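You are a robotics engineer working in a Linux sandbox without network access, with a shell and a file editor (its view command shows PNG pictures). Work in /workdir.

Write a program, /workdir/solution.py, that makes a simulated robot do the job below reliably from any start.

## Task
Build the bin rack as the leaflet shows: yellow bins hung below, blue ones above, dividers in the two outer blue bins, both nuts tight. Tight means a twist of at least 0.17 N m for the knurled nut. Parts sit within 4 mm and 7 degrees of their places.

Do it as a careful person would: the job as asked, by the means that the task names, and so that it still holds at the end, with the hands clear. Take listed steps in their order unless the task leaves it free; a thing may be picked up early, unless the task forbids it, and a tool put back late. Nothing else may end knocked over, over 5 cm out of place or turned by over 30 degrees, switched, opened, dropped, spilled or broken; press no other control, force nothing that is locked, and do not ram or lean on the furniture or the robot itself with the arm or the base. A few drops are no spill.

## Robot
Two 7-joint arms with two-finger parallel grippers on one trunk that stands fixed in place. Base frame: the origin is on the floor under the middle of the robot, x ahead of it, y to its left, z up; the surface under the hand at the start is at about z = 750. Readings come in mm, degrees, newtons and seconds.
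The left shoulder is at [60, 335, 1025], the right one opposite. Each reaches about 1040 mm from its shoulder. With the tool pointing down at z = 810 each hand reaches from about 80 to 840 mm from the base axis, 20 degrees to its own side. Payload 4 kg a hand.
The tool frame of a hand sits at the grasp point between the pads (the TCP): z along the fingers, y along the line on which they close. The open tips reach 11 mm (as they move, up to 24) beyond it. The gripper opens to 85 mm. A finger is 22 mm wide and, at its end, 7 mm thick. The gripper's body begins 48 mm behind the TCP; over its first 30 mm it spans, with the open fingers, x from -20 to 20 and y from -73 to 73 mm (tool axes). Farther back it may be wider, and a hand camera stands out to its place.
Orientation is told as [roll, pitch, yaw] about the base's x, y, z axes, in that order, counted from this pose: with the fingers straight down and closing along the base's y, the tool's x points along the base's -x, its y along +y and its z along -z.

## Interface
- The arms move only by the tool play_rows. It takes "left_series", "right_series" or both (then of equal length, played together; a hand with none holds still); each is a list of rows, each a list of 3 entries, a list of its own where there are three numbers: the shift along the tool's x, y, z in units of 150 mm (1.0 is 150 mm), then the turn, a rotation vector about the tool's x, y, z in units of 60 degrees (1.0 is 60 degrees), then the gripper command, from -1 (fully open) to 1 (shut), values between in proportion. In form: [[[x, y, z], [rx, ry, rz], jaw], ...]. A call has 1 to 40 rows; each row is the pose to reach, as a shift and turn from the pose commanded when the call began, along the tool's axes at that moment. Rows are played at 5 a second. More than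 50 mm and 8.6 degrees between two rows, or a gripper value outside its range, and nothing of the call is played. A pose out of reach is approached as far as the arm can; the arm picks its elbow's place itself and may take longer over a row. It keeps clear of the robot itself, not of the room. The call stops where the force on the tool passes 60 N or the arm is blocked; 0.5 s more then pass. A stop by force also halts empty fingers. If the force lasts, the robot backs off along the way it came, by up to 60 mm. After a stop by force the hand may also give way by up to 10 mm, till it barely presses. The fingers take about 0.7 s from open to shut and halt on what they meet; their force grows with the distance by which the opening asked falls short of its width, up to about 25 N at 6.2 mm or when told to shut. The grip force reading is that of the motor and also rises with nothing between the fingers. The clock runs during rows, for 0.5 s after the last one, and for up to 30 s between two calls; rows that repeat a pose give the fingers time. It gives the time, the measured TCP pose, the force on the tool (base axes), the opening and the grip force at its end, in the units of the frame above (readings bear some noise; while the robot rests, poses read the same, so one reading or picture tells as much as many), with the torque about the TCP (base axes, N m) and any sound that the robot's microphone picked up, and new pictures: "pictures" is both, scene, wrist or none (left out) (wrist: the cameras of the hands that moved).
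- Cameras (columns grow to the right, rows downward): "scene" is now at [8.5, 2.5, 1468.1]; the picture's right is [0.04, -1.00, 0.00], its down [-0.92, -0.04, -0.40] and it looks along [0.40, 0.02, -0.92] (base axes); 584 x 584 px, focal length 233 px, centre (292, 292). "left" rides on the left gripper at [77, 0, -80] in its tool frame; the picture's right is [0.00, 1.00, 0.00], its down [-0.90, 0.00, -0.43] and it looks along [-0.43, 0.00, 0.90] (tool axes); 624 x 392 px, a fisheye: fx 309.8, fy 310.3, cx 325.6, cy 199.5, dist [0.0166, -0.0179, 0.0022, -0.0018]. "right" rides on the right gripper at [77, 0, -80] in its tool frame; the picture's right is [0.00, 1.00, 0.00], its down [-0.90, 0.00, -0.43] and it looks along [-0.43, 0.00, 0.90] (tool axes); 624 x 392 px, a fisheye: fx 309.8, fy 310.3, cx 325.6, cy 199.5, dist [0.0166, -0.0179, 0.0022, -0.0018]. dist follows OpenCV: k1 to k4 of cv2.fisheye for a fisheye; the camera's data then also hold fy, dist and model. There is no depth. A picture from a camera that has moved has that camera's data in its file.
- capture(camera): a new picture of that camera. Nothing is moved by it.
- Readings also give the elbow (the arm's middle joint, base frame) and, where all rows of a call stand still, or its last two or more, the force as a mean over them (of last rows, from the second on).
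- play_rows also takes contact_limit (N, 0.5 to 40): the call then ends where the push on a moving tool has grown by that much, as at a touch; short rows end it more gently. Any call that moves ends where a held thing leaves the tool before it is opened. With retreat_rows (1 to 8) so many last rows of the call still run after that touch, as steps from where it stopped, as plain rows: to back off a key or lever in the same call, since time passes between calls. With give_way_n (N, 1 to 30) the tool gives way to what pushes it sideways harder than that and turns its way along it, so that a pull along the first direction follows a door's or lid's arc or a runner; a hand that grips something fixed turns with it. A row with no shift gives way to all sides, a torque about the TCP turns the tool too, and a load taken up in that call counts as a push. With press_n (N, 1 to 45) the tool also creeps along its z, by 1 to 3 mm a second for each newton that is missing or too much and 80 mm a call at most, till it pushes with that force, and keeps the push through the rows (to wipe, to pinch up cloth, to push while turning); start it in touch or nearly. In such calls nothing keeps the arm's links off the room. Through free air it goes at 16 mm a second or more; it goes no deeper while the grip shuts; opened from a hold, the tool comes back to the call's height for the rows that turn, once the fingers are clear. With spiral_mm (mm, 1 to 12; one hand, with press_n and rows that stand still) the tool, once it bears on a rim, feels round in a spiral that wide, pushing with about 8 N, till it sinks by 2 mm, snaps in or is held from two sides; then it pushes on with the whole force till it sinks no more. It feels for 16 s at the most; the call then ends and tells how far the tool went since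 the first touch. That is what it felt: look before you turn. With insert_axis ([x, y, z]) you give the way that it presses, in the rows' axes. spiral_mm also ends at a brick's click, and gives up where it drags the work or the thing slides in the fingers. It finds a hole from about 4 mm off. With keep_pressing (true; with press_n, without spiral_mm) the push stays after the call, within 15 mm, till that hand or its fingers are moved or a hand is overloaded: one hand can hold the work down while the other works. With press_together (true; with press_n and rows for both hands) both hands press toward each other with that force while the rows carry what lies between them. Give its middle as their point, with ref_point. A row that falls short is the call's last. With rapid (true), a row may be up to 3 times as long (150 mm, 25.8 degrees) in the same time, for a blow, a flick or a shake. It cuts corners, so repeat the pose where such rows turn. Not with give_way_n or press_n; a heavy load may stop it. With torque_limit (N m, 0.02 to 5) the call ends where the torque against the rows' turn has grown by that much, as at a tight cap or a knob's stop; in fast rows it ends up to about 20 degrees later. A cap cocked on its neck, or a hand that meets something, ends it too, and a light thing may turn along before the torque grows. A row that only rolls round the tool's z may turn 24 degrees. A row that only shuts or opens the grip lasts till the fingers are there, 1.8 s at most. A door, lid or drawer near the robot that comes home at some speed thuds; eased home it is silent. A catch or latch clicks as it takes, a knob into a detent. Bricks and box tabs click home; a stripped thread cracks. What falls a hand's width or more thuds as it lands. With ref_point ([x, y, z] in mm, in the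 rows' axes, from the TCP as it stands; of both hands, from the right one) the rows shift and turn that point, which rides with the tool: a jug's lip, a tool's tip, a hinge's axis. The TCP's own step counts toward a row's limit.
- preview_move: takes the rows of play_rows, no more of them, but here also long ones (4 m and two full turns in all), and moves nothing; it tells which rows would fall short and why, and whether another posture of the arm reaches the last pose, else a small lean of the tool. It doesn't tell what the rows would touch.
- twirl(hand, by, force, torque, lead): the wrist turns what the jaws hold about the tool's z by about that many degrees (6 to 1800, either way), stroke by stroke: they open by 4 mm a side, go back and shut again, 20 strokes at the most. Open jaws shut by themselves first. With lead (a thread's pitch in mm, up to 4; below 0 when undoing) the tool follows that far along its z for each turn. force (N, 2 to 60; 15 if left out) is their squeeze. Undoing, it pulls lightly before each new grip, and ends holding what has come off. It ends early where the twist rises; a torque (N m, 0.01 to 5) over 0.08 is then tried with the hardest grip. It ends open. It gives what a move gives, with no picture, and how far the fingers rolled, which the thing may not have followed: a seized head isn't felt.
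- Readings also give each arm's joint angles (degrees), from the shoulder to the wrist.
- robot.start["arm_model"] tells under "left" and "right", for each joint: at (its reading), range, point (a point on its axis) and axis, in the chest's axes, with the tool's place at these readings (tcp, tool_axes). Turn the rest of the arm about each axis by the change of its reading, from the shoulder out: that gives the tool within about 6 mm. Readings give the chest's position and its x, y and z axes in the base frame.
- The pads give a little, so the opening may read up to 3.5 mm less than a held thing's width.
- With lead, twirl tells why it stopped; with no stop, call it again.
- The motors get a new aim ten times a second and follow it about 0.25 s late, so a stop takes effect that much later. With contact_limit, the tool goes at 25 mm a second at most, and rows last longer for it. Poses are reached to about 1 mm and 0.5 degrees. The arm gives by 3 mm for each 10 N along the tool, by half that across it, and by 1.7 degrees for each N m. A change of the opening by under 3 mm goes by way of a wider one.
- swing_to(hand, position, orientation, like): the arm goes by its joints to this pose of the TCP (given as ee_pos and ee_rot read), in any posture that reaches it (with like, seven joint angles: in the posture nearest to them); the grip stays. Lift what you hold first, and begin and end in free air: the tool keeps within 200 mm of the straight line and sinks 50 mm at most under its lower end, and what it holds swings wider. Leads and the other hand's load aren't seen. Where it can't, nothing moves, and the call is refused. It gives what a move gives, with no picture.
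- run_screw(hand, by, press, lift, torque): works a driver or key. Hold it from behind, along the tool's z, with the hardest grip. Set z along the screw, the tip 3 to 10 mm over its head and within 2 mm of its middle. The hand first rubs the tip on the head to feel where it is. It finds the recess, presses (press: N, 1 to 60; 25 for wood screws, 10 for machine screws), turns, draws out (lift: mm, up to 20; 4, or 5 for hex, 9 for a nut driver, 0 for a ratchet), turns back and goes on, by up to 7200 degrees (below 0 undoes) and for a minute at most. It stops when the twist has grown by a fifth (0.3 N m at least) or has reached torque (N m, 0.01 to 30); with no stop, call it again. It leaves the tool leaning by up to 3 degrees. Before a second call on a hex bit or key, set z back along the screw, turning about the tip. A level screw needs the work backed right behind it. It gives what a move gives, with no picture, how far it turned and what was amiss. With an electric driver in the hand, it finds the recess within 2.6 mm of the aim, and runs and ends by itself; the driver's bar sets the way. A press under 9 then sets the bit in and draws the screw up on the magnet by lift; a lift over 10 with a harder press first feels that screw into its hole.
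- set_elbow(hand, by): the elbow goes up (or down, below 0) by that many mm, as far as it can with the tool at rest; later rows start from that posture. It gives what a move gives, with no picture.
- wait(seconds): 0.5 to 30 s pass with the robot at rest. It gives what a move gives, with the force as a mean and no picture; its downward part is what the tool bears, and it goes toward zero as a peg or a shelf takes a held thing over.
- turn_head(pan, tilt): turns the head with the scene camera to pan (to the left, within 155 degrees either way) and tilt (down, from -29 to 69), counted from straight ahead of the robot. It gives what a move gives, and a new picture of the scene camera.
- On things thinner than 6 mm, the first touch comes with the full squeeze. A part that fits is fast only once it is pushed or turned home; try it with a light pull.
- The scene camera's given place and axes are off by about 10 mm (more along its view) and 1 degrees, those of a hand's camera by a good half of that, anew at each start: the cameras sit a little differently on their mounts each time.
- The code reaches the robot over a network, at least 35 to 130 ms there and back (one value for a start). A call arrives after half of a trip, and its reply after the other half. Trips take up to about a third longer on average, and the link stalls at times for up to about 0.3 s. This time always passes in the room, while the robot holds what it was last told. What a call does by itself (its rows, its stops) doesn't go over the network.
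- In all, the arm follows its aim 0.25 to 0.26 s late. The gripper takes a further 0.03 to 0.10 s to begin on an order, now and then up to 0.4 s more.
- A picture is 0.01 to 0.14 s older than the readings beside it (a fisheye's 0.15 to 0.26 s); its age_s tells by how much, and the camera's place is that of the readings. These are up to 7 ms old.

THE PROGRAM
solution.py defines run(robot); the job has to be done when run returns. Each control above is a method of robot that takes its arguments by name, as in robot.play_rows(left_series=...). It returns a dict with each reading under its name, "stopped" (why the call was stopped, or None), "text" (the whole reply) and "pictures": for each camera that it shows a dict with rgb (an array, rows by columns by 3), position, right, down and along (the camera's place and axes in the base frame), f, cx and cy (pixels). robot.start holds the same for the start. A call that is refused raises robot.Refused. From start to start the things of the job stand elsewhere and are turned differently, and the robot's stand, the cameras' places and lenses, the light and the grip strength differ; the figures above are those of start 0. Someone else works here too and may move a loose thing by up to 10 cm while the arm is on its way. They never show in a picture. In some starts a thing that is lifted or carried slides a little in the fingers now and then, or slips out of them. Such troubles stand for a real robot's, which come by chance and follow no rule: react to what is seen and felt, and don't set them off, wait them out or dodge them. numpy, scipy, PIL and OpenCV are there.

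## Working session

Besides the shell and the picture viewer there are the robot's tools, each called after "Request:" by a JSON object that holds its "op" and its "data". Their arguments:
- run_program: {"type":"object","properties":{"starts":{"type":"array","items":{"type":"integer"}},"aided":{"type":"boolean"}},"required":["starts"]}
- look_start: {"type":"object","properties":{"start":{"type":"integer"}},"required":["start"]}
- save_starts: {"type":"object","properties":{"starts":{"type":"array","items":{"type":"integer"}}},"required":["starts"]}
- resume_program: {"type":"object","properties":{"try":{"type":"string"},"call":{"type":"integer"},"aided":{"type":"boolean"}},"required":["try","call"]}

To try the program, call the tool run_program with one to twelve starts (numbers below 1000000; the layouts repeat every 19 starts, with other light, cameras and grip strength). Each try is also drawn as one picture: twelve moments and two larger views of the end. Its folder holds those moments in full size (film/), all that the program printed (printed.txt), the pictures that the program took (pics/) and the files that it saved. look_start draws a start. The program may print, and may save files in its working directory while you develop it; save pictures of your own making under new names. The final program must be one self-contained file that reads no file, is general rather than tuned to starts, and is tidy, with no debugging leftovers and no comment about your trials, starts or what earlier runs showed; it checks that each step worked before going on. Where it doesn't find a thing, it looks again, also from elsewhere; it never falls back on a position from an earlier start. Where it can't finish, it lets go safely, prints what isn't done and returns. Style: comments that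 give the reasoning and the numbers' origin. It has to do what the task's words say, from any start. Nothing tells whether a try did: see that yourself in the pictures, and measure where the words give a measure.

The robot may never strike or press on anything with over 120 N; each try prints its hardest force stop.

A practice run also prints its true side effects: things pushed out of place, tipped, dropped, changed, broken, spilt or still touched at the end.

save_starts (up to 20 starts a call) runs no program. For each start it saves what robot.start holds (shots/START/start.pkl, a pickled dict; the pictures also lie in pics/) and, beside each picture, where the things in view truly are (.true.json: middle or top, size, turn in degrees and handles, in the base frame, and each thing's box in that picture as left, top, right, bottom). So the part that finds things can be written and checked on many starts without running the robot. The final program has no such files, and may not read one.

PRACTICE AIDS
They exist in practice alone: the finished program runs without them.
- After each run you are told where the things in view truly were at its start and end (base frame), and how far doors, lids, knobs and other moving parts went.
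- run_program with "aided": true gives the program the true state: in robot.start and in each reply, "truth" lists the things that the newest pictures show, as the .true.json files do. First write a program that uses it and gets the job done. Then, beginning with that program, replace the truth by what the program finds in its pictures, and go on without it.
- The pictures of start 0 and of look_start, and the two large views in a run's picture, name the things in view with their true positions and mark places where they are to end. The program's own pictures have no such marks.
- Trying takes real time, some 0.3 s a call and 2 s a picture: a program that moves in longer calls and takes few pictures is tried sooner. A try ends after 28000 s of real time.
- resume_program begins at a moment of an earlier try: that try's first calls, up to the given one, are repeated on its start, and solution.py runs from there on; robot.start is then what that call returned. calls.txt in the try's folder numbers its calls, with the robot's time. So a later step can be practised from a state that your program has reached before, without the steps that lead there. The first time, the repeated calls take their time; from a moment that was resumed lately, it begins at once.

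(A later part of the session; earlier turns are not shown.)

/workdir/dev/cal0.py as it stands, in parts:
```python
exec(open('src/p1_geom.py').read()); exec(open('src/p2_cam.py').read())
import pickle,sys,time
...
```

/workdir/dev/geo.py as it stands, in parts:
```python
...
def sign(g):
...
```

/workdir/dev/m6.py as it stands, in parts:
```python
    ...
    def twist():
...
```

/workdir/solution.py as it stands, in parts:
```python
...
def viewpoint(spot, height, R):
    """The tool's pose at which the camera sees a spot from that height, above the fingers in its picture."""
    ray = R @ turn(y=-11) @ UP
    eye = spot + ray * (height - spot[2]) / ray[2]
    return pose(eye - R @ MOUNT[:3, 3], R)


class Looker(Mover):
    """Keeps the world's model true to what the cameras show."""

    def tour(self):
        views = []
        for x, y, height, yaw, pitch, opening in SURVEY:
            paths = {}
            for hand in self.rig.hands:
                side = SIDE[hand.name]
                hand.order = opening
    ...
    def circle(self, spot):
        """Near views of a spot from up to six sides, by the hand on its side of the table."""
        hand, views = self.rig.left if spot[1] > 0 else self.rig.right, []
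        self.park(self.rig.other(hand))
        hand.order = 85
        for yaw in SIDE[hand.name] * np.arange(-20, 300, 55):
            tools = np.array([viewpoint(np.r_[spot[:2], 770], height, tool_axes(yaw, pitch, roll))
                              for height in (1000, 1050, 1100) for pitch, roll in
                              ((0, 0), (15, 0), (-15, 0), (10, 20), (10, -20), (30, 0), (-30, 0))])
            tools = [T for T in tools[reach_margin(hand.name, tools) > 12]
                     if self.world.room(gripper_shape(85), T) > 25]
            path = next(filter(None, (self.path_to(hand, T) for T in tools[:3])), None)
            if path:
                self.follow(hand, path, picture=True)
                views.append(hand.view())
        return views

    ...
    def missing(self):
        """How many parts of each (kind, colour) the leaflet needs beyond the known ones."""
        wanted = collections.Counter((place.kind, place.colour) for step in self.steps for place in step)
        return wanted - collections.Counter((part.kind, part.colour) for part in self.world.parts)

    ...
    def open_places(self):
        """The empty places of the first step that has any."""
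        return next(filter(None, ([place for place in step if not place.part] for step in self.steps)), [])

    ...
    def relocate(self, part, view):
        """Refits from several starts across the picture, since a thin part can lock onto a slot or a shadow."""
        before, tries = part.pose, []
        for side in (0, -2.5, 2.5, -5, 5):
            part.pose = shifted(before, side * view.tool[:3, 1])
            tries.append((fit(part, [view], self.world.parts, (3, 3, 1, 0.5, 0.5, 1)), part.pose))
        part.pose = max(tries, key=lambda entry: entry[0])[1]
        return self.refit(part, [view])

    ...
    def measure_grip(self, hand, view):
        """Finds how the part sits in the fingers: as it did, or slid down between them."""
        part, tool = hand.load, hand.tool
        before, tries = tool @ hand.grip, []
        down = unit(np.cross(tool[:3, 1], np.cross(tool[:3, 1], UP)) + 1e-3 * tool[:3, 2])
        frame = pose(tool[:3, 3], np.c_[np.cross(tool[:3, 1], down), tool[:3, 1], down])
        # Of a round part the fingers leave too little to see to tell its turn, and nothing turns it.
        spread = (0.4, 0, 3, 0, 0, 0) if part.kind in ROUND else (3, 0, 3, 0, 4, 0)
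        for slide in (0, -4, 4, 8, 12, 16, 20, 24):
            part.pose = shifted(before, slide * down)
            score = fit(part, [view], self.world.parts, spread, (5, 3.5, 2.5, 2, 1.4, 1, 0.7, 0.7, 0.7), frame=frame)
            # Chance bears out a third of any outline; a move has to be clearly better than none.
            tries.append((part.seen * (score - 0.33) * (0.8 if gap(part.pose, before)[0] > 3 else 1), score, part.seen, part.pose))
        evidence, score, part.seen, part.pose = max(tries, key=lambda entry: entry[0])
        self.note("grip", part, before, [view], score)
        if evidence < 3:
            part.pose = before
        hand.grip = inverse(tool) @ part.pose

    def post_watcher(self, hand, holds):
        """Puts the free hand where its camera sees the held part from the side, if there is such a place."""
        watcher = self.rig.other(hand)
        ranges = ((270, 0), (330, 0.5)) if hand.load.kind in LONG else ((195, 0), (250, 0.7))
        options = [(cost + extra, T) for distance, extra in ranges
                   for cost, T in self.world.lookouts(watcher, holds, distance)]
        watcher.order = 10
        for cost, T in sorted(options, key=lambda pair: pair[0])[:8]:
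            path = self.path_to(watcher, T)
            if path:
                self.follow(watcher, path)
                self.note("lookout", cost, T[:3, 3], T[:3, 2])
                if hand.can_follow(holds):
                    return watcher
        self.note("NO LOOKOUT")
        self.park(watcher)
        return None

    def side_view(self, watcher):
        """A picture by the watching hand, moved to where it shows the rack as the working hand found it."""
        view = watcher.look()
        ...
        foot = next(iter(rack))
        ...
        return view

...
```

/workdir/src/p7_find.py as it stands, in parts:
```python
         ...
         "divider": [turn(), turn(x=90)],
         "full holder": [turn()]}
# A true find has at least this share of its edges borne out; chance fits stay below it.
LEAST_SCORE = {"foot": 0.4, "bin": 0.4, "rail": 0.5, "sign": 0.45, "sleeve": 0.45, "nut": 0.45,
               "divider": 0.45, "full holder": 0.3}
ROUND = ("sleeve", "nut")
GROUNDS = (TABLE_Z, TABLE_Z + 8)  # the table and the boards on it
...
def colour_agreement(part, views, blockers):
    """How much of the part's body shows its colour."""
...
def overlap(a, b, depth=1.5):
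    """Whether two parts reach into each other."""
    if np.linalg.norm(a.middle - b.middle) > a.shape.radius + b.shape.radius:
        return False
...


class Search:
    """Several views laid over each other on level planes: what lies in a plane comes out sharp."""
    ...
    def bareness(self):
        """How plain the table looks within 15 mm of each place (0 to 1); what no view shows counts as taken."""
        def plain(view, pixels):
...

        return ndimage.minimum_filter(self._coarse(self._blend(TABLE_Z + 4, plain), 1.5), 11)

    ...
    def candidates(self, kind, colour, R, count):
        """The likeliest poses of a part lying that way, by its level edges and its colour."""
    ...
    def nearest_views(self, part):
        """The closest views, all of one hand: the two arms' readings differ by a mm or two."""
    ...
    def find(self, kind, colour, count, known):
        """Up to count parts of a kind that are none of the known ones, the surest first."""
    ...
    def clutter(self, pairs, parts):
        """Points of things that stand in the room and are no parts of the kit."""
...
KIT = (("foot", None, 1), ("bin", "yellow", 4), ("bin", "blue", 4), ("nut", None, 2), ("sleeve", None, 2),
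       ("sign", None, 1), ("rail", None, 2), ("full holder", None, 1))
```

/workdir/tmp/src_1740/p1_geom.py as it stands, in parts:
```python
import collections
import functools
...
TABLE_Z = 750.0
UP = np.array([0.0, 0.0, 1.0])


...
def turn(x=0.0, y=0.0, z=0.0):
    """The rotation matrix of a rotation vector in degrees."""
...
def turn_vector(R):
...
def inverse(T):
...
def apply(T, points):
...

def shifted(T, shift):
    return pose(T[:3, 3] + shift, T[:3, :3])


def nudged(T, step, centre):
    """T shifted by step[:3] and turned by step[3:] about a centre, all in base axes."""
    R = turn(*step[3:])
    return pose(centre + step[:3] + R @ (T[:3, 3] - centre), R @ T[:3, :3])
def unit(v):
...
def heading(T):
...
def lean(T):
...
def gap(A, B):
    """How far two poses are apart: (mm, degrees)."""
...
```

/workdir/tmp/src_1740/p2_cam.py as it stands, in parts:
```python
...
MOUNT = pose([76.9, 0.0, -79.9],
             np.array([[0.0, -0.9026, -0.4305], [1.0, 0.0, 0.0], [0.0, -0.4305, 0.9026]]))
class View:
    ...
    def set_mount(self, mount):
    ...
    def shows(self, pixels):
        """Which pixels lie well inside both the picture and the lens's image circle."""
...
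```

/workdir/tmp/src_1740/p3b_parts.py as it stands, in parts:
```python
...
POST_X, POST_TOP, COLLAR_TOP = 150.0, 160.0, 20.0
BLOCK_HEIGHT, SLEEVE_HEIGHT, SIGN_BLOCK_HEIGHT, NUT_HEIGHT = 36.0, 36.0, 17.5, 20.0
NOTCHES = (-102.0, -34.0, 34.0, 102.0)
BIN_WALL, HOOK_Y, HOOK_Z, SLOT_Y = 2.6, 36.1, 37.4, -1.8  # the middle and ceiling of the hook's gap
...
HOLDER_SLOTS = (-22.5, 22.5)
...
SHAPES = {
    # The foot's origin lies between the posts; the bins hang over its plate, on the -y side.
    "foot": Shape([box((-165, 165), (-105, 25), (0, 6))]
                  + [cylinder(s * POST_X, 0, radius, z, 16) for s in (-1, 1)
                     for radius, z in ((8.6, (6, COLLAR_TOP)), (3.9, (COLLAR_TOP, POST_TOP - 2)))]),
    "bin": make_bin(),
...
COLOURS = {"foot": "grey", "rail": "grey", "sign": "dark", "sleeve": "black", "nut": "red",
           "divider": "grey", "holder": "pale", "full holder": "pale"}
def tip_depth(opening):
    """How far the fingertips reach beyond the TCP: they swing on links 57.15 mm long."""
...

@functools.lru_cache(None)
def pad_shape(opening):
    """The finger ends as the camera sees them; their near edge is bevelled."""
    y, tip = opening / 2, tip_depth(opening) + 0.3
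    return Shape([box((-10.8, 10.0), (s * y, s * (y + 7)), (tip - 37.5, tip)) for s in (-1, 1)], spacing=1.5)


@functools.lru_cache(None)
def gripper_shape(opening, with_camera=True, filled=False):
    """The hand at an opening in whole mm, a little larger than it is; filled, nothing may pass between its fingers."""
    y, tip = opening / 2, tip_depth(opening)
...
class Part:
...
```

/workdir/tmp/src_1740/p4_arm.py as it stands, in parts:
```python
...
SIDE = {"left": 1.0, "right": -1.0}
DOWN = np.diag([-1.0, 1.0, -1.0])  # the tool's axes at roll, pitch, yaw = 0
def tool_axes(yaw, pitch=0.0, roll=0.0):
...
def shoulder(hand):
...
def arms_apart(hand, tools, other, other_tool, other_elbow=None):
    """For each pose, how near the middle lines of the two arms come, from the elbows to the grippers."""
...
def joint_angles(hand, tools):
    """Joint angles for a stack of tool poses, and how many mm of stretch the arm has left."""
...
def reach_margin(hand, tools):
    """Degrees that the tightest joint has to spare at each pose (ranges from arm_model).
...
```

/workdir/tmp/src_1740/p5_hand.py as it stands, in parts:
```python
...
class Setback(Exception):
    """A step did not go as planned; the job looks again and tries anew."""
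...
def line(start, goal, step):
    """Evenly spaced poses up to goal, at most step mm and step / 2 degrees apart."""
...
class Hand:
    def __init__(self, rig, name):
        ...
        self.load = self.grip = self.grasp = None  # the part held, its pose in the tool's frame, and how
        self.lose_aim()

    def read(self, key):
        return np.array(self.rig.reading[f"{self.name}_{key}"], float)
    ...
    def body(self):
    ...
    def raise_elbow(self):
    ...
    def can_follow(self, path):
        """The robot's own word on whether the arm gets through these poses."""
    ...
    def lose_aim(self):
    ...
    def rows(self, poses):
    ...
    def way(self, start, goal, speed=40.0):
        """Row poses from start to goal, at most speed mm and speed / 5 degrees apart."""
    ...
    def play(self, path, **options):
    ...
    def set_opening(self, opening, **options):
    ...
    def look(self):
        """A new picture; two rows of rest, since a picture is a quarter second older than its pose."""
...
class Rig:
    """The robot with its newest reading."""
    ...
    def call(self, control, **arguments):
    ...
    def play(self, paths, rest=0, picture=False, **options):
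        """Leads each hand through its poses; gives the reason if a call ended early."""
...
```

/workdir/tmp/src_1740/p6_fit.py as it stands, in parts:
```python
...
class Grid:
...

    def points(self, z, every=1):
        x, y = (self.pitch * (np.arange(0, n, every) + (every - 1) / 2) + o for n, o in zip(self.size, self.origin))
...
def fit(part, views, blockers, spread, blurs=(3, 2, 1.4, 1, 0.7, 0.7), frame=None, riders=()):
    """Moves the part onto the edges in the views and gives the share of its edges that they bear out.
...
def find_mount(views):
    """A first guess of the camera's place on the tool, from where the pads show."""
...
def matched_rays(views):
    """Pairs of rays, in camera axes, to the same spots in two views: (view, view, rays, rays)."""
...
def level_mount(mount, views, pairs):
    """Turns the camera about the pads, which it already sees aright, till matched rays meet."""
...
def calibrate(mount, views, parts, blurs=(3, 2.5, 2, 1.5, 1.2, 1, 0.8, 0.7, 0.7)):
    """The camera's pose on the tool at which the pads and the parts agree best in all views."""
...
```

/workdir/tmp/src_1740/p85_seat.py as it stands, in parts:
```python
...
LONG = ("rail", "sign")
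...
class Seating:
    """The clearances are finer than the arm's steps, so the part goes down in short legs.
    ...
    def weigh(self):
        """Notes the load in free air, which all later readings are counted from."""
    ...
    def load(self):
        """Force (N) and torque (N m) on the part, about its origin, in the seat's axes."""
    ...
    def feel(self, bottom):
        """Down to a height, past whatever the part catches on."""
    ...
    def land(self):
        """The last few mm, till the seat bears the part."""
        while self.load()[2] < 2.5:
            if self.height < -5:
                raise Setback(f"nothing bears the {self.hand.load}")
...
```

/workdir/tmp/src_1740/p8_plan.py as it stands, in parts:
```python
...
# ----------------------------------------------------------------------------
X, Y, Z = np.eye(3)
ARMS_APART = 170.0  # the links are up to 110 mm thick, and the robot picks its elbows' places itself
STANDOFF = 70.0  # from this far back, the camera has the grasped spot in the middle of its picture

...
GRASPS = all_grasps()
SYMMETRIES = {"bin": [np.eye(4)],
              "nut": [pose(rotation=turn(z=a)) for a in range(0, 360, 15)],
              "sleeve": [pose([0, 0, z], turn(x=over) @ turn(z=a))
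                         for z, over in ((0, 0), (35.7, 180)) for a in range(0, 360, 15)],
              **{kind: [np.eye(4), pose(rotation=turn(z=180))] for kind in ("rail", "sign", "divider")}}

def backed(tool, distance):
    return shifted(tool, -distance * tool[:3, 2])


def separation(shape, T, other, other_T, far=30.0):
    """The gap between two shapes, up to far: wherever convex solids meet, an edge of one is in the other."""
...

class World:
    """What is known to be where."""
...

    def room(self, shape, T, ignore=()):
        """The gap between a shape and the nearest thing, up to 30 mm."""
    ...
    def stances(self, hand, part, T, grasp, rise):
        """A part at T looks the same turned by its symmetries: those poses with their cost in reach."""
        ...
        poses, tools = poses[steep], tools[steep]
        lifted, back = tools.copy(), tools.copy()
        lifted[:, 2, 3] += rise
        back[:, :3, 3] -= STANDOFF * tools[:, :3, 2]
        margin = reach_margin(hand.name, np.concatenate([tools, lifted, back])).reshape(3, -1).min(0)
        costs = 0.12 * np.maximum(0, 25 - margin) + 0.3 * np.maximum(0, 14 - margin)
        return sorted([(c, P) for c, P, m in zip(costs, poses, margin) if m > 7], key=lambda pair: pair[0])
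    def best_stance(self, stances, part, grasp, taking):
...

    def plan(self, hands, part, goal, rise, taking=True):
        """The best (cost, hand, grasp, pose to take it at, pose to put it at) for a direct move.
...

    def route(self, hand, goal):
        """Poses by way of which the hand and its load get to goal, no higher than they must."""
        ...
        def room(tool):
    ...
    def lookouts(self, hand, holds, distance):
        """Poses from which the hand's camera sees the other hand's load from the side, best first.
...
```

View /workdir/tmp/a.png

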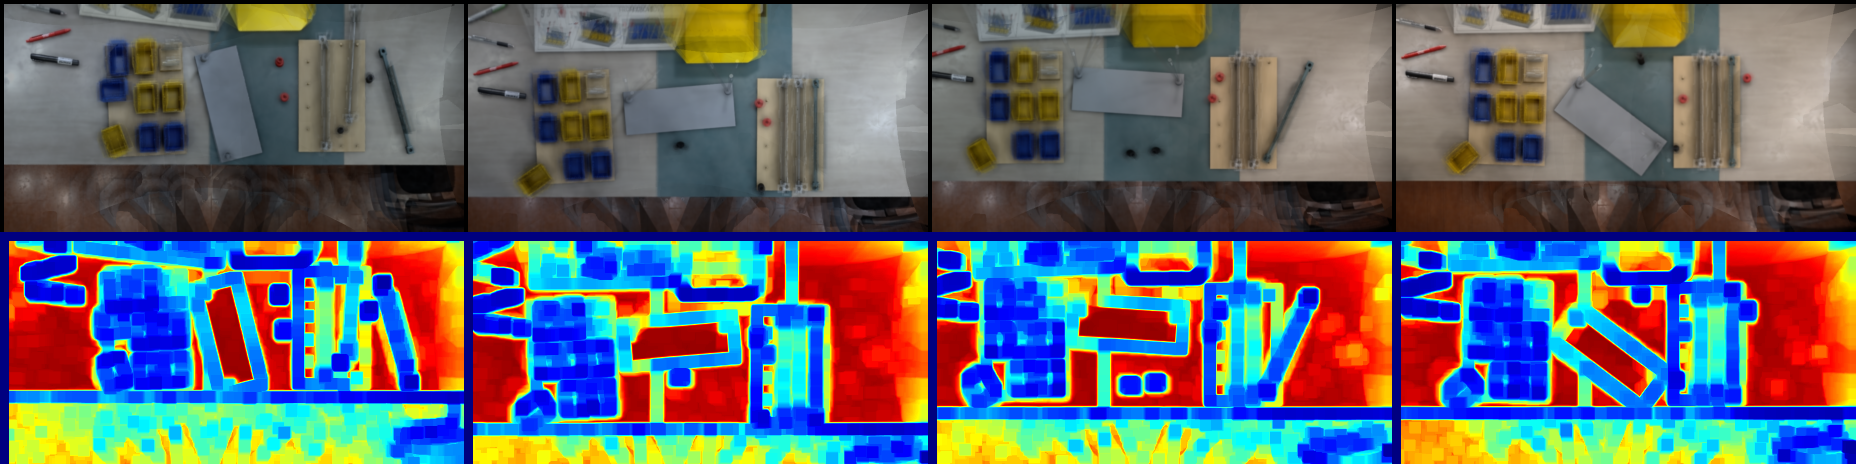

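```bash
cd /workdir && export OMP_NUM_THREADS=1 && python - <<'E'
def sub(f,*pairs):
    s=open(f).read()
    for a,b in pairs:
        assert s.count(a)==1,(f,a,s.count(a))
        s=s.replace(a,b)
    open(f,'w').write(s)
sub('src/p1_geom.py',('''def shifted(T, shift):
    return pose(T[:3, 3] + shift, T[:3, :3])
''','''def shifted(T, shift):
    return pose(shift) @ T


def backed(tool, distance):
    return tool @ pose(-distance * Z)
'''),("UP = np.array([0.0, 0.0, 1.0])\n","X, Y, Z = np.eye(3)\nUP = Z\n"))
sub('src/p7_find.py',("within 15 mm of each place","within 9 mm of each place"),("plain), 1.5), 11)","plain), 1.5), 7)"),
 ('''    """Whether two parts reach into each other."""
    if np.linalg.norm''','''    """Whether two parts reach into each other; a divider may stand in a slot."""
    if a.kind == "divider" and b.kind in ("holder", "bin"):
        return False
    if np.linalg.norm'''))
sub('src/p6_fit.py',('''    def points(self, z, every=1):''','''    def cells(self, points):
        """The rows and columns of points, kept within the patch."""
        cells = np.clip(np.round((points[..., :2] - self.origin) / self.pitch), 0, np.array(self.size) - 1).astype(int)
        return cells[..., 1], cells[..., 0]

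    def points(self, z, every=1):'''))
s=open('src/p8_plan.py').read()
s=s.replace("X, Y, Z = np.eye(3)\n","").replace('''def backed(tool, distance):
    return shifted(tool, -distance * tool[:3, 2])


''','')
a=s.index('class World:'); b=s.index('    def room(self')
s=s[:a]+'''# at, to: the part's poses, among its symmetric ones, where the hand takes it and where it puts it
Move = collections.namedtuple("Move", "cost hand grasp at to")
# take and put are the same move, or else the part changes hands at one of the meetings
Errand = collections.namedtuple("Errand", "cost part take put place meetings symmetry", defaults=((), None))
# Where two hands may meet: before the chest, at a lean of up to 90 degrees.
MEETINGS = np.array([pose(spot, turn(z=azimuth) @ turn(y=dip) @ turn(z=roll) @ DOWN)
                     for spot in itertools.product((420, 520), (-90, 0, 90), (890, 950, 1020))
                     for azimuth in range(0, 360, 30) for dip in range(15, 91, 15) for roll in range(0, 360, 15)])


class World:
    """What is known to be where."""

    def __init__(self):
        self.parts, self.clutter = [], np.zeros((0, 3))
        self.grid = self.bare = None  # a map of the free table
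        self.failed = []  # holds that went wrong lately; others are tried first

'''+s[b:]
s=s.replace('''        lifted, back = tools.copy(), tools.copy()
        lifted[:, 2, 3] += rise
        back[:, :3, 3] -= STANDOFF * tools[:, :3, 2]
        margin = reach_margin(hand.name, np.concatenate([tools, lifted, back])).reshape(3, -1).min(0)
''','''        margin = np.min([reach_margin(hand.name, T)
                         for T in (tools, shifted(tools, rise * UP), backed(tools, STANDOFF))], axis=0)
''')
a=s.index('    def plan(self'); b=s.index('    def route(self')
s=s[:a]+'''    def moves(self, holds, part, source, place):
        """Ways to take a part at source and put it in a place with one of the holds (hand, grasp), best first.

        Either end may be None.  With both given, the search stops once the best way is known.
        """
        options, free = [], [(0.0, None)]
        for hand, grasp in holds:
            take = free if source is None else self.stances(hand, part, source, grasp, 45)
            put = take and (self.stances(hand, part, place.pose, grasp, place.rise) if place else free)
            if put:
                cost = grasp.cost + self.failed.count((hand, grasp))
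                options.append((cost + take[0][0] + put[0][0], cost, hand, grasp, take, put))
        moves = []
        for least, cost, hand, grasp, take, put in sorted(options, key=lambda option: option[0]):
            if source is not None and place and moves and least >= moves[0].cost:
                break
            take_cost, at = take[0] if take is free else self.best_stance(take, part, grasp, True)
            if take_cost < np.inf:
                put_cost, to = put[0] if put is free else self.best_stance(put, part, grasp, False)
                if put_cost < np.inf:
                    moves.append(Move(cost + take_cost + put_cost, hand, grasp, at, to))
                    moves.sort(key=lambda move: move.cost)
        return moves

    def direct(self, holds, part, source, place):
        moves = self.moves(holds, part, source, place)
        return Errand(moves[0].cost, part, moves[0], moves[0], place) if moves else None

    def relay(self, takes, part, place):
        """An errand on which one hand passes the part to the other in the air, or None."""
        hands = {take.hand.rig.other(take.hand) for take in takes}
        puts = self.moves(itertools.product(hands, GRASPS[part.kind]), part, None, place)
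        pairs = [(take, put) for take in takes for put in puts if take.hand is not put.hand]
        for take, put in sorted(pairs, key=lambda pair: pair[0].cost + pair[1].cost):
            for S in SYMMETRIES[part.kind][::3 if part.kind in ROUND else 1]:
                if can_share(part, take.grasp, put.grasp, S):
                    meetings = self.meetings(part, take, put, S)
                    if meetings:
                        return Errand(take.cost + put.cost + 3, part, take, put, place, meetings, S)
        return None

    def meetings(self, part, take, put, symmetry):
        """Poses of the giving tool, best first, at which both arms have the part well within reach."""
        poses = MEETINGS @ inverse(take.grasp.pose)
        takers = poses @ symmetry @ put.grasp.pose
        margin = np.min([reach_margin(hand.name, backed(tools, d))
                         for hand, tools in ((take.hand, MEETINGS), (put.hand, takers)) for d in (0, STANDOFF)], axis=0)
        # Low, so that a fall is short, and with both hands from above.
        costs = -np.minimum(margin, 30) + 0.05 * poses[:, 2, 3] + 15 * np.maximum(MEETINGS[:, 2, 2], takers[:, 2, 2])
        found, gripper = [], gripper_shape(60)
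        for i in np.argsort(np.where(margin > 14, costs, np.inf))[:min(300, (margin > 14).sum())]:
            bodies = [(part.shape, poses[i])] + [(gripper, backed(T[i], d)) for T in (MEETINGS, takers) for d in (0, STANDOFF)]
            if (arms_apart(take.hand.name, MEETINGS[i:i + 1], put.hand.name, takers[i])[0] > 130
                    and all(apply(T, shape.corners)[:, 2].min() > TABLE_Z + 60 and self.room(shape, T, [part]) > 28
                            for shape, T in bodies)):
                found.append(MEETINGS[i])
                if len(found) == 5:
                    break
        return found

    def bare_spots(self, part):
        """Upright poses on free table, those first that both hands reach best."""
        nearest = min(p.middle[0] for p in self.parts)  # the floor beyond the table's edge looks bare too
        spots = np.array([(x, y, TABLE_Z) for x in np.arange(nearest, 700, 12) for y in range(-560, 561, 12)])
        under = part.shape.points[::4] - part.shape.middle
        ranked = []
        for yaw in [0] if part.kind in ROUND else range(0, 360 // len(SYMMETRIES[part.kind]), 30):
            R = turn(z=yaw)
            free = self.bare[self.grid.cells(spots[:, None] + under @ R.T)].min(1) > 0.7
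            ranked += [pose(spot - R @ part.shape.middle * [1, 1, 0], R) for spot in spots[free]]
        chosen = []
        for T in sorted(ranked, key=lambda T: np.linalg.norm(apply(T, part.shape.middle)[:2] - [450, 0])):
            if all(gap(T, other)[0] > 50 or gap(T, other)[1] > 70 for other in chosen):
                if self.room(part.shape, T, [part]) > 14:
                    chosen.append(T)
                    yield T

'''+s[b:]
a=s.index('# at, to: the part')
s=s[:a]+'''@functools.lru_cache(None)
def _can_share(kind, first, second, symmetry):
    giver, taker = first.pose, SYMMETRIES[kind][symmetry] @ second.pose
    opened = gripper_shape(second.wide)
    return (all(separation(gripper_shape(first.loose), backed(giver, d), opened, backed(taker, e)) > 2.5
                for d, e in ((0, 0), (0, 15), (0, 35), (15, 0), (35, 0)))
            and all(separation(opened, backed(taker, d), SHAPES[kind], np.eye(4)) > 0.3 for d in (0, 15)))


'''+s[a:]
s=s.replace('''@functools.lru_cache(None)
def _can_share(kind, first, second, symmetry):
    giver, taker = first.pose, SYMMETRIES[kind][symmetry] @ second.pose
''','''def can_share(part, first, second, symmetry):
    """Whether a second hand can come to a part that the first one holds, and the first can then leave."""
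    giver, taker = first.pose, symmetry @ second.pose
''').replace("SHAPES[kind], np.eye(4)) > 0.3","part.shape, np.eye(4)) > 0.3")
open('src/p8_plan.py','w').write(s)
E
cat > src/p90_job.py <<'E'


# ----------------------------------------------------------------------------
# The leaflet
# ----------------------------------------------------------------------------
RAIL_TOP = 35.8
THREAD = 9.0  # a nut slides over the stud's plain tip and comes to rest this far above its seat
FLAT = ("rail", "sign", "divider")
HOVER = 26.0  # a part waits this far over its entry, in case it has slid down in the fingers


class Place:
    """Where a part belongs: its pose on the part in another place, or with no carrier on the table.

    entry: how far above its seat the part first meets its carrier.
    """

    def __init__(self, kind, colour, carrier, offset, entry):
        self.kind, self.colour, self.carrier, self.entry = kind, colour or COLOURS[kind], carrier, entry
        self.offset, self.part, self.tight = offset, None, False
        self.rise = entry + HOVER
        self.lead = np.array([0, -8.0 if kind == "bin" else 0.0, self.rise])  # a bin's wall has to pass the rail's top

    @property
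    def pose(self):
        return self.carrier.part.pose @ self.offset if self.carrier else self.offset

    def suits(self, part):
        return (part.kind, part.colour) == (self.kind, self.colour) and not part.placed

    def miss(self, part):
        """How far a part is off this place: (mm at its middle, degrees)."""
        middle = pose(part.shape.middle)
        return min((gap(self.pose @ middle, part.pose @ S @ middle) for S in SYMMETRIES[self.kind]),
                   key=lambda miss: miss[1])

    def book(self, part):
        part.placed, self.part = True, part
        if part.kind != "bin":  # the others are guided more closely than they can be measured
            part.pose = self.pose

    def __str__(self):
        return f"{self.colour} bin" if self.kind == "bin" else self.kind


def slot(bin_place):
    return Place("divider", None, bin_place, pose([0, SLOT_Y, BIN_WALL]), 37)


def leaflet(foot):
    """The leaflet's steps in their order, each a list of places."""
    base = Place("foot", None, None, foot.pose, 0)
    base.book(foot)

    def on_posts(kind, xs, z):
        return [Place(kind, None, base, pose([x, 0, z]), POST_TOP - z) for x in xs]

    def on_rail(colour, rail):
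        return [Place("bin", colour, rail, pose([x, -HOOK_Y, RAIL_TOP - HOOK_Z]), 11) for x in NOTCHES]

    # Collar, rail, sleeve, rail and sign are stacked: 20 + 36 + 36 + 36 + 17.5 mm.
    lower, upper, posts = on_posts("rail", [0], 20), on_posts("rail", [0], 92), (-POST_X, POST_X)
    blue = on_rail("blue", upper[0])
    return [lower, on_rail("yellow", lower[0]), on_posts("sleeve", posts, 56), upper, blue,
            [slot(blue[0]), slot(blue[-1])], on_posts("sign", [0], 128), on_posts("nut", posts, 145.5 + THREAD)]


# ----------------------------------------------------------------------------
# Moving about
# ----------------------------------------------------------------------------
def parking(hand):
    return pose([400, SIDE[hand.name] * 520, 1080], tool_axes(SIDE[hand.name] * 40))


class Mover:
    """Leads the hands through free air."""

    def __init__(self, robot):
        self.rig, self.world = Rig(robot), World()
        self.steps = []

    def note(self, *words):
        pass

    def path_to(self, hand, goal):
        """Rows to goal that are clear of the room and that the arm can follow, or None."""
        vias = self.world.route(hand, goal)
        if vias:
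            speed = 30 if hand.load else 42
            legs = [(a, b) for a, b in zip([hand.aim] + vias, vias) if max(gap(a, b)) > 0.01]
            path = [T for a, b in legs for T in hand.way(a, b, speed)] or [goal]
            if hand.can_follow(path):
                return path
        return None

    def follow(self, hand, path, picture=False):
        stop = "no free way" if path is None else hand.play(path, rest=2, picture=picture)
        if stop:
            raise Setback(stop)

    def travel(self, hand, goal, picture=False):
        path = self.path_to(hand, goal)
        if not path:
            self.note("DETOUR", hand.name)
            if not self.rig.other(hand).load:
                self.park(self.rig.other(hand))
            self.park(hand)
            path = self.path_to(hand, goal)
        self.follow(hand, path, picture)

    def park(self, hand):
        """To the hand's own side, high over the table, where the arm can also be set straight."""
        goal = parking(hand)
        path = self.path_to(hand, goal) if max(gap(hand.aim, goal)) > 30 else []
        if path is None:  # rows cannot get there from this posture, but from high up the joints can
            high = shifted(hand.aim, max(0.0, 1060 - hand.aim[2, 3]) * UP)
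            hand.play(hand.way(hand.aim, high, 25))
            if hand.tool[2, 3] < 990:
                raise Setback("no free way")
        elif path:
            self.follow(hand, path)
        if path is None or hand.astray:
            self.rig.call("swing_to", hand=hand.name, position=goal[:3, 3].tolist(),
                          orientation=[0, 0, SIDE[hand.name] * 40],
                          like=joint_angles(hand.name, goal[None])[0][0].tolist())
            hand.lose_aim()

    def lift(self, hand, picture=False):
        """Straight up till the load is clear, of the posts too if it sits on them."""
        part = hand.load
        height = next((h for h in range(55, 190, 15)
                       if self.world.room(part.shape, shifted(part.pose, h * UP), [part]) > 8), 55)
        return hand.play(hand.way(hand.aim, shifted(hand.aim, height * UP), 10), rest=2, picture=picture)

    def draw_back(self, hand):
        """Along the fingers to where the camera shows what they have left."""
        goal = backed(hand.aim, STANDOFF)
        stop = hand.play(hand.way(hand.aim, goal, 15), rest=2, picture=True)
        if stop and "left the tool" in stop:  # a part that leans on a pad still counts as held
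            stop = hand.play(hand.way(hand.aim, goal, 15), rest=2, picture=True)
        return stop
E
cat > src/p92_look.py <<'E'


# ----------------------------------------------------------------------------
# Looking: the survey of the table and closer looks
# ----------------------------------------------------------------------------
# Where the left camera looks on the table (x, y), from which height, with which yaw, pitch and
# opening; the right one mirrors it.  Many yaws and openings, as these views also calibrate it.
SURVEY = [(480, 250, 1110, 15, 5, 85), (640, 300, 1090, 25, -10, 60), (560, 60, 1100, 90, 22, 85),
          (560, 280, 1110, 90, 10, 35), (560, 480, 1110, 90, 5, 10), (720, 420, 1100, 180, 22, 85),
          (460, 380, 1100, 180, 5, 60), (660, 150, 1090, 180, 18, 35), (560, 540, 1110, 265, 15, 10),
          (560, 200, 1100, 265, 5, 85)]
TABLE = ((590, -70), (340, 690))  # middle and half size of the part of the table that the arms reach
RACK_SCORE = 0.42  # the rack in its place has half its edges or more borne out, elsewhere a third


def viewpoint(spot, height, R):
    """The tool's pose at which the camera sees a spot from that height, above the fingers in its picture."""
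    ray = R @ turn(y=-11) @ UP
    eye = spot + ray * (height - spot[2]) / ray[2]
    return pose(eye - R @ MOUNT[:3, 3], R)


class Looker(Mover):
    """Keeps the world's model true to what the cameras show."""

    def __init__(self, robot):
        super().__init__(robot)
        self.looks = 0  # each new look is taken from somewhat elsewhere
        self.rack_sure = False  # it was searched for, and found, since the last part went on

    @property
    def rack(self):
        """The foot and all that is on it."""
        return [part for part in self.world.parts if part.placed]

    def open_places(self):
        """The empty places of the first step that has any."""
        return next(filter(None, ([place for place in step if not place.part] for step in self.steps)), [])

    def missing(self):
        """How many parts of each (kind, colour) the leaflet needs beyond the known ones."""
        wanted = collections.Counter((place.kind, place.colour) for step in self.steps for place in step)
        return wanted - collections.Counter((part.kind, part.colour) for part in self.world.parts)

    def tour(self):
        """Views of the whole table, by both hands at once."""
        views, (back, out) = [], [(0, 0), (50, 60), (-10, 110), (80, 20)][self.looks % 4]
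        self.looks += 1
        for x, y, height, yaw, pitch, opening in SURVEY:
            paths = {}
            for hand in self.rig.hands:
                side = SIDE[hand.name]
                hand.order = opening
                goal = viewpoint(np.array([x - back, side * (y + out), 770]), height, tool_axes(side * yaw, pitch))
                paths[hand] = hand.way(hand.aim, goal, 42)
            if self.rig.play(paths, rest=3, picture=True):
                views += [hand.look() for hand in self.rig.hands]
            else:
                views += [hand.view() for hand in self.rig.hands]
        return views

    def circle(self, spot):
        """Near views of a spot from up to six sides, by the hand on its side of the table."""
        hand, views = self.rig.left if spot[1] > 0 else self.rig.right, []
        self.park(self.rig.other(hand))
        hand.order = 85
        self.looks += 1
        for yaw in SIDE[hand.name] * (np.arange(-20, 300, 55) + 18 * (self.looks % 3)):
            tools = np.array([viewpoint(np.r_[spot[:2], 770], height, tool_axes(yaw, pitch, roll))
                              for height in (1000, 1050, 1100) for pitch, roll in
                              ((0, 0), (15, 0), (-15, 0), (10, 20), (10, -20), (30, 0), (-30, 0))])
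            tools = [T for T in tools[reach_margin(hand.name, tools) > 12]
                     if self.world.room(gripper_shape(85), T) > 25]
            path = next(filter(None, (self.path_to(hand, T) for T in tools[:3])), None)
            if path:
                self.follow(hand, path, picture=True)
                views.append(hand.view())
        return views

    def survey(self):
        """Calibrates the hand cameras and finds the kit."""
        views, pairs = self.tour(), []
        own = {hand: [view for view in views if view.hand is hand] for hand in self.rig.hands}
        for hand in self.rig.hands:
            hand.mount = find_mount(own[hand])
            for view in own[hand]:
                view.set_mount(hand.mount)
            matches = matched_rays(own[hand])
            if not matches:
                raise Setback("the pictures show too little")
            hand.mount = level_mount(hand.mount, own[hand], matches)
            pairs += matches
        search, parts = Search(views, *TABLE), []
        for kind, colour, count in KIT:
            parts += search.find(kind, colour, count, parts)
        if not parts or parts[0].kind != "foot":
            raise Setback("the rack's foot is not in sight")
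        for hand in self.rig.hands:
            hand.mount = calibrate(hand.mount, own[hand], [Part(p.kind, p.pose, p.colour) for p in parts])
        for part in parts:
            self.refit(part, search.nearest_views(part), parts)
        self.world.clutter = search.clutter(pairs, parts)
        self.world.grid, self.world.bare = search.grid, search.bareness()
        self.world.parts = [piece for part in parts for piece in pieces(part)]
        self.steps = leaflet(parts[0])

    def look_again(self, near, everywhere):
        """First closely around a spot, then, while anything is missing, over the whole table."""
        views = self.circle(near)
        found = views and self.update(Search(views, near[:2], (230, 230)), near, 170)
        if everywhere or not found:
            for hand in self.rig.hands:
                self.park(hand)
            search = Search(views + self.tour(), *TABLE)
            self.update(search, near, np.inf)
            self.world.bare = search.bareness()

    def update(self, search, near, radius):
        """Checks what lies around a spot and looks there for all that is missing; says if all is found."""
        parts, foot = self.world.parts, self.rack[0]
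        rack_found = foot.shape.distance(apply(inverse(foot.pose), near[None]))[0] > radius or self.find_rack(search)
        for part in [p for p in parts if not p.placed and p.kind != "holder"]:
            if np.linalg.norm((part.middle - near)[:2]) < radius:
                views = search.nearest_views(part)
                score = self.relocate(part, views) * colour_agreement(part, views, parts)
                self.note("check", str(part), part.pose[:3, 3], score)
                if score < LEAST_SCORE[part.kind]:
                    parts.remove(part)
        for place in next((step for step in self.steps if not all(p.part for p in step)), []) if rack_found else []:
            if place.part and place.kind != "nut" and self.faulty(place, search):
                parts.remove(place.part)
                place.part = None
            if not place.part and self.missing()[place.kind, place.colour]:
                self.look_on(place, search)
        if self.missing()["divider", COLOURS["divider"]]:
            self.find_dividers(search)
        for (kind, colour), count in self.missing().items():
            for part in search.find(kind, colour, count, parts):
                self.note("found", part, part.pose, search.nearest_views(part)[::-1], part.score)
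                parts.append(part)
        return rack_found and not self.missing()

    def find_rack(self, search):
        """Fits the rack where it was, or else wherever its plate shows."""
        def fit_at(T):
            move = T @ inverse(foot.pose)
            for part in self.rack:
                part.pose = move @ part.pose
            return self.check_rack(search.nearest_views(foot)[:4], (4, 4, 1, 0, 0, 1.5)), foot.pose

        foot = self.rack[0]
        before, middle = foot.pose, pose(foot.shape.middle)
        best = fit_at(before)
        if best[0] < RACK_SCORE + 0.06:
            starts = [T @ middle @ pose(rotation=turn(z=yaw)) @ inverse(middle)
                      for _, T in search.candidates("foot", foot.colour, turn(), 4) for yaw in (0, 180)]
            best = max([best] + [fit_at(shifted(T, (before[2, 3] - T[2, 3]) * UP)) for T in starts],
                       key=lambda entry: entry[0])
        self.rack_sure = fit_at(best[1] if best[0] > RACK_SCORE else before)[0] > RACK_SCORE
        return self.rack_sure

    def find_dividers(self, search):
        """In the holder's slots and the hung bins', where their edges are too faint for a search."""
        parts = self.world.parts
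        slots = [p.pose @ pose([0, y, 0]) for p in parts if p.kind == "holder" for y in HOLDER_SLOTS]
        slots += [slot(place).pose for place in self.steps[4] if place.part]
        for part in [Part("divider", T) for T in slots]:
            if (self.missing()[part.kind, part.colour] and not any(overlap(part, other) for other in parts)
                    and self.relocate(part, search.nearest_views(part)[:3]) > LEAST_SCORE[part.kind]):
                parts.append(part)
        if self.missing()["divider", COLOURS["divider"]] == 2:  # the holder may have been moved with both
            others = [part for part in parts if part.kind != "holder"]
            for pair in search.find("full holder", None, 1, others):
                parts[:] = others + pieces(pair)

    def look_on(self, place, search):
        """Looks for a part in its place, or caught on the way down to it."""
        part = Part(place.kind, place.pose, place.colour)
        views = search.nearest_views(part)[:4]
        if self.sits(place, part, views):
            place.book(part)
            self.world.parts.append(part)
            return
        tries = []
        for height in np.arange(2, place.entry + 4, 5):
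            part.pose = shifted(place.pose, height * UP)
            score = fit(part, views, self.world.parts, (3, 3, 3, 4, 4, 3), (4, 3, 2, 1.4, 1, 0.7))
            tries.append((score * colour_agreement(part, views, self.world.parts), part.pose))
        score, part.pose = max(tries, key=lambda entry: entry[0])
        self.note("on rack", part, place.pose, views, score)
        if score > LEAST_SCORE[part.kind] + 0.05 and not any(overlap(part, p, 4) for p in self.world.parts if not p.placed):
            self.world.parts.append(part)

    def sits(self, place, part, views):
        """Whether the views show the part in the place, well within the task's 4 mm and 7 degrees."""
        part.pose = place.pose
        score = self.refit(part, views, spread=(2, 2, 2, 2, 2, 1))
        score *= colour_agreement(part, views, self.world.parts)
        distance, angle = place.miss(part)
        self.note("OFF", score, np.r_[(inverse(place.pose) @ part.pose)[:3, 3], turn_vector(inverse(place.pose) @ part.pose)])
        return score > LEAST_SCORE[part.kind] and distance < 3 and angle < 5.5

    def faulty(self, place, search):
        """Whether a part that was placed is now plainly gone or off; one that is mostly hidden gets the benefit."""
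        part, before = place.part, place.part.pose
        score = fit(part, search.nearest_views(part), self.world.parts, (1.5, 1.5, 1.5, 1.5, 1.5, 1))
        distance, angle = place.miss(part)
        self.note("review", str(part), score, part.seen, distance, angle)
        part.pose = before
        return part.seen > part.shape.lengths.sum() / 8 and (score < 0.33 or distance > 4 or angle > 7)

    def refit(self, part, views, blockers=None, spread=(3, 3, 1.0, 0.5, 0.5, 2), riders=()):
        before = part.pose
        spread = np.array(spread, float)
        if part.kind in ROUND and abs(part.pose[2, 2]) > 0.9:
            spread[5] = 0
        if part.kind == "foot":
            spread[3:5] = 0
            part.pose = pose(part.pose[:3, 3], turn(z=heading(part.pose)))
        blockers = self.world.parts if blockers is None else blockers
        score = fit(part, views, blockers, spread, riders=riders)
        self.note("refit", part, before, views, score)
        return score

    def relocate(self, part, views):
        """Refits from several starts across the picture, since a thin part can lock onto a slot or a shadow."""
        before, tries = part.pose, []
        across = before[:3, 1] if part.kind in FLAT and lean(before) < 45 else views[0].tool[:3, 1]
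        for side in (0, -2.5, 2.5, -5, 5):
            part.pose = shifted(before, side * across)
            tries.append((fit(part, views, self.world.parts, (3, 3, 1, 0.5, 0.5, 1)), part.pose))
        part.pose = max(tries, key=lambda entry: entry[0])[1]
        return self.refit(part, views)

    def check_rack(self, views, spread):
        return self.refit(self.rack[0], views, spread=spread, riders=self.rack[1:])

    def measure_grip(self, hand, view):
        """Finds how the part sits in the fingers: as it did, or slid down between them."""
        part, tool = hand.load, hand.tool
        before, tries = tool @ hand.grip, []
        down = unit(np.cross(tool[:3, 1], np.cross(tool[:3, 1], UP)) + 1e-3 * tool[:3, 2])
        frame = pose(tool[:3, 3], np.c_[np.cross(tool[:3, 1], down), tool[:3, 1], down])
        # Of a round part the fingers leave too little to see to tell its turn, and nothing turns it.
        spread = (0.4, 0, 3, 0, 0, 0) if part.kind in ROUND else (3, 0, 3, 0, 4, 0)
        for slide in (0, -4, 4, 8, 12, 16, 20, 24):
            part.pose = shifted(before, slide * down)
            score = fit(part, [view], self.world.parts, spread, (5, 3.5, 2.5, 2, 1.4, 1, 0.7, 0.7, 0.7), frame=frame)
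            # Chance bears out a third of any outline; a move has to be clearly better than none.
            evidence = part.seen * (score - 0.33) * (0.8 if gap(part.pose, before)[0] > 3 else 1)
            tries.append((evidence, score, part.seen, part.pose))
        evidence, score, part.seen, part.pose = max(tries, key=lambda entry: entry[0])
        self.note("grip", part, before, [view], score)
        if evidence < 3:
            part.pose = before
        hand.grip = inverse(tool) @ part.pose

    def post_watcher(self, hand, holds):
        """Puts the free hand where its camera sees the held part from the side, if there is such a place."""
        watcher = self.rig.other(hand)
        ranges = ((270, 0), (330, 0.5)) if hand.load.kind in LONG else ((195, 0), (250, 0.7))
        options = [(cost + extra, T) for distance, extra in ranges
                   for cost, T in self.world.lookouts(watcher, holds, distance)]
        watcher.order = 10
        for cost, T in sorted(options, key=lambda pair: pair[0])[:8]:
            path = self.path_to(watcher, T)
            if path:
                self.follow(watcher, path)
                self.note("lookout", cost, T[:3, 3], T[:3, 2])
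                if hand.can_follow(holds):
                    return watcher
        self.note("NO LOOKOUT")
        self.park(watcher)
        return None

    def side_view(self, watcher):
        """A picture by the watching hand, moved to where it shows the rack as the working hand found it."""
        view = watcher.look()
        poses = [part.pose for part in self.rack]
        self.check_rack([view], (3, 3, 3, 0, 0, 0.4))
        view.set_mount(inverse(view.tool) @ poses[0] @ inverse(self.rack[0].pose) @ view.camera)
        for part, T in zip(self.rack, poses):
            part.pose = T
        return view

    def observe(self, hand, watcher):
        if watcher:
            self.measure_grip(hand, self.side_view(watcher))
        elif hand.load.kind not in FLAT:
            self.measure_grip(hand, hand.look())
E
cat >> src/p7_find.py <<'E'


def pieces(part):
    if part.kind != "full holder":
        return [part]
    return [Part("holder", part.pose)] + [Part("divider", part.pose @ pose([0, y, 0])) for y in HOLDER_SLOTS]
E
cat > src/p94_work.py <<'E'


# ----------------------------------------------------------------------------
# Handling the parts
# ----------------------------------------------------------------------------
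class Worker(Looker):
    """Takes parts, brings them to the rack and seats them."""

    def sight(self, hand, part, views):
        """Refits a part that a hand is coming to take, from the table or from the other hand."""
        giver = self.rig.other(hand)
        if giver.load is part:
            if len(views) == 1:
                self.measure_grip(giver, views[0])
            self.refit(part, views, spread=(2.5, 2.5, 2.5, 1.5, 1.5, 1.5))
        elif len(views) == 1:
            self.relocate(part, views)
        else:
            self.refit(part, views, spread=(2, 2, 1, 0.5, 0.5, 1.5))
        # The newest view is judged alone: the part may have been moved since the one before.
        if fit(part, views[-1:], self.world.parts, np.zeros(6), (1.0,)) < LEAST_SCORE[part.kind]:
            raise Setback(f"the {part} is not where it was", part)

    def grip(self, hand, part, grasp, symmetry):
        """Closes in on a part with two looks and shuts the fingers on it."""
        self.world.failed.append((hand, grasp))
        hand.order, hand.grasp, hand.tries = grasp.wide, grasp, 0
        held, views = symmetry @ grasp.pose, []
        self.travel(hand, backed(part.pose @ held, STANDOFF), picture=True)
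        views.append(hand.view())
        self.sight(hand, part, views)
        if hand.play(line(hand.aim, backed(part.pose @ held, 32), 8), rest=2, picture=True, contact_limit=6):
            raise Setback(f"the fingers met something above the {part}", part)
        views.append(hand.view())
        self.sight(hand, part, views)
        goal = part.pose @ held
        stop = hand.play([backed(goal, 32), *line(backed(goal, 32), goal, 3)], rest=1, contact_limit=5)
        self.note("down", stop, hand)
        tips = apply(goal, gripper_shape(round(grasp.width)).corners)[:, 2].min()
        if tips < min(apply(part.pose, part.shape.corners)[:, 2].min(), GROUNDS[1]) + 1.5:
            # Nearer to the table than a picture can tell: touch it, then allow for the tips' swing.
            swing = tip_depth(grasp.width) - tip_depth(grasp.wide)
            if not stop:
                hand.play(line(hand.aim, shifted(goal, -(swing + 4) * UP), 0.7), contact_limit=2.5)
            hand.play([shifted(hand.tool, swing * UP)], rest=1)
        elif stop:
            raise Setback(f"the fingers met something at the {part}", part)
        hand.set_opening(0, rest=1)
        self.note("shut", hand.opening, grasp.width, hand)
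        if not hand.holds or hand.opening > grasp.width + 2.5:
            raise Setback(f"the grip on the {part} reads {hand.opening} mm", part)
        # The pads have centred the part and turned it flat to them.
        slip = inverse(hand.tool) @ part.pose @ held
        hand.grip = pose(slip[:3, 3] * [1, 0, 1], turn(y=turn_vector(slip)[1])) @ inverse(grasp.pose)
        hand.load, part.pose = part, hand.tool @ hand.grip

    def take(self, part, move):
        hand = move.hand
        self.park(self.rig.other(hand))
        if hand.astray:
            self.park(hand)
        self.grip(hand, part, move.grasp, inverse(part.pose) @ move.at)
        stop = self.lift(hand, picture=True)
        if stop:
            raise Setback(stop)
        if part.kind not in FLAT:
            self.measure_grip(hand, hand.view())

    def release(self, hand):
        """Opens a little and draws back; gives the view from there."""
        part, hand.load = hand.load, None
        hand.set_opening(hand.grasp.loose, rest=1)
        stop = self.draw_back(hand)
        if stop:
            raise Setback(stop, part)
        return hand.view()

    def hand_over(self, errand):
        giver, taker = errand.take.hand, errand.put.hand
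        self.note("HANDOVER", giver.name, errand.meetings[0][:3, 3], errand.meetings[0][:3, 2])
        self.park(taker)
        self.follow(giver, next(filter(None, (self.path_to(giver, T) for T in errand.meetings)), None))
        self.grip(taker, errand.part, errand.put.grasp, errand.symmetry)
        self.release(giver)
        self.park(giver)

    def bring(self, hand, place, to):
        """Carries the part to just over its place; gives the hand that then watches it, if any."""
        hand.grip = hand.grip @ inverse(inverse(place.pose) @ to)
        hand.load.pose = hand.tool @ hand.grip

        def tool_at(height):
            return place.pose @ pose(height * UP) @ inverse(hand.grip)

        self.travel(hand, place.pose @ pose(place.lead) @ inverse(hand.grip), picture=True)
        view = hand.view()
        if place.kind not in FLAT:
            self.measure_grip(hand, view)
        if not place.carrier:
            return None
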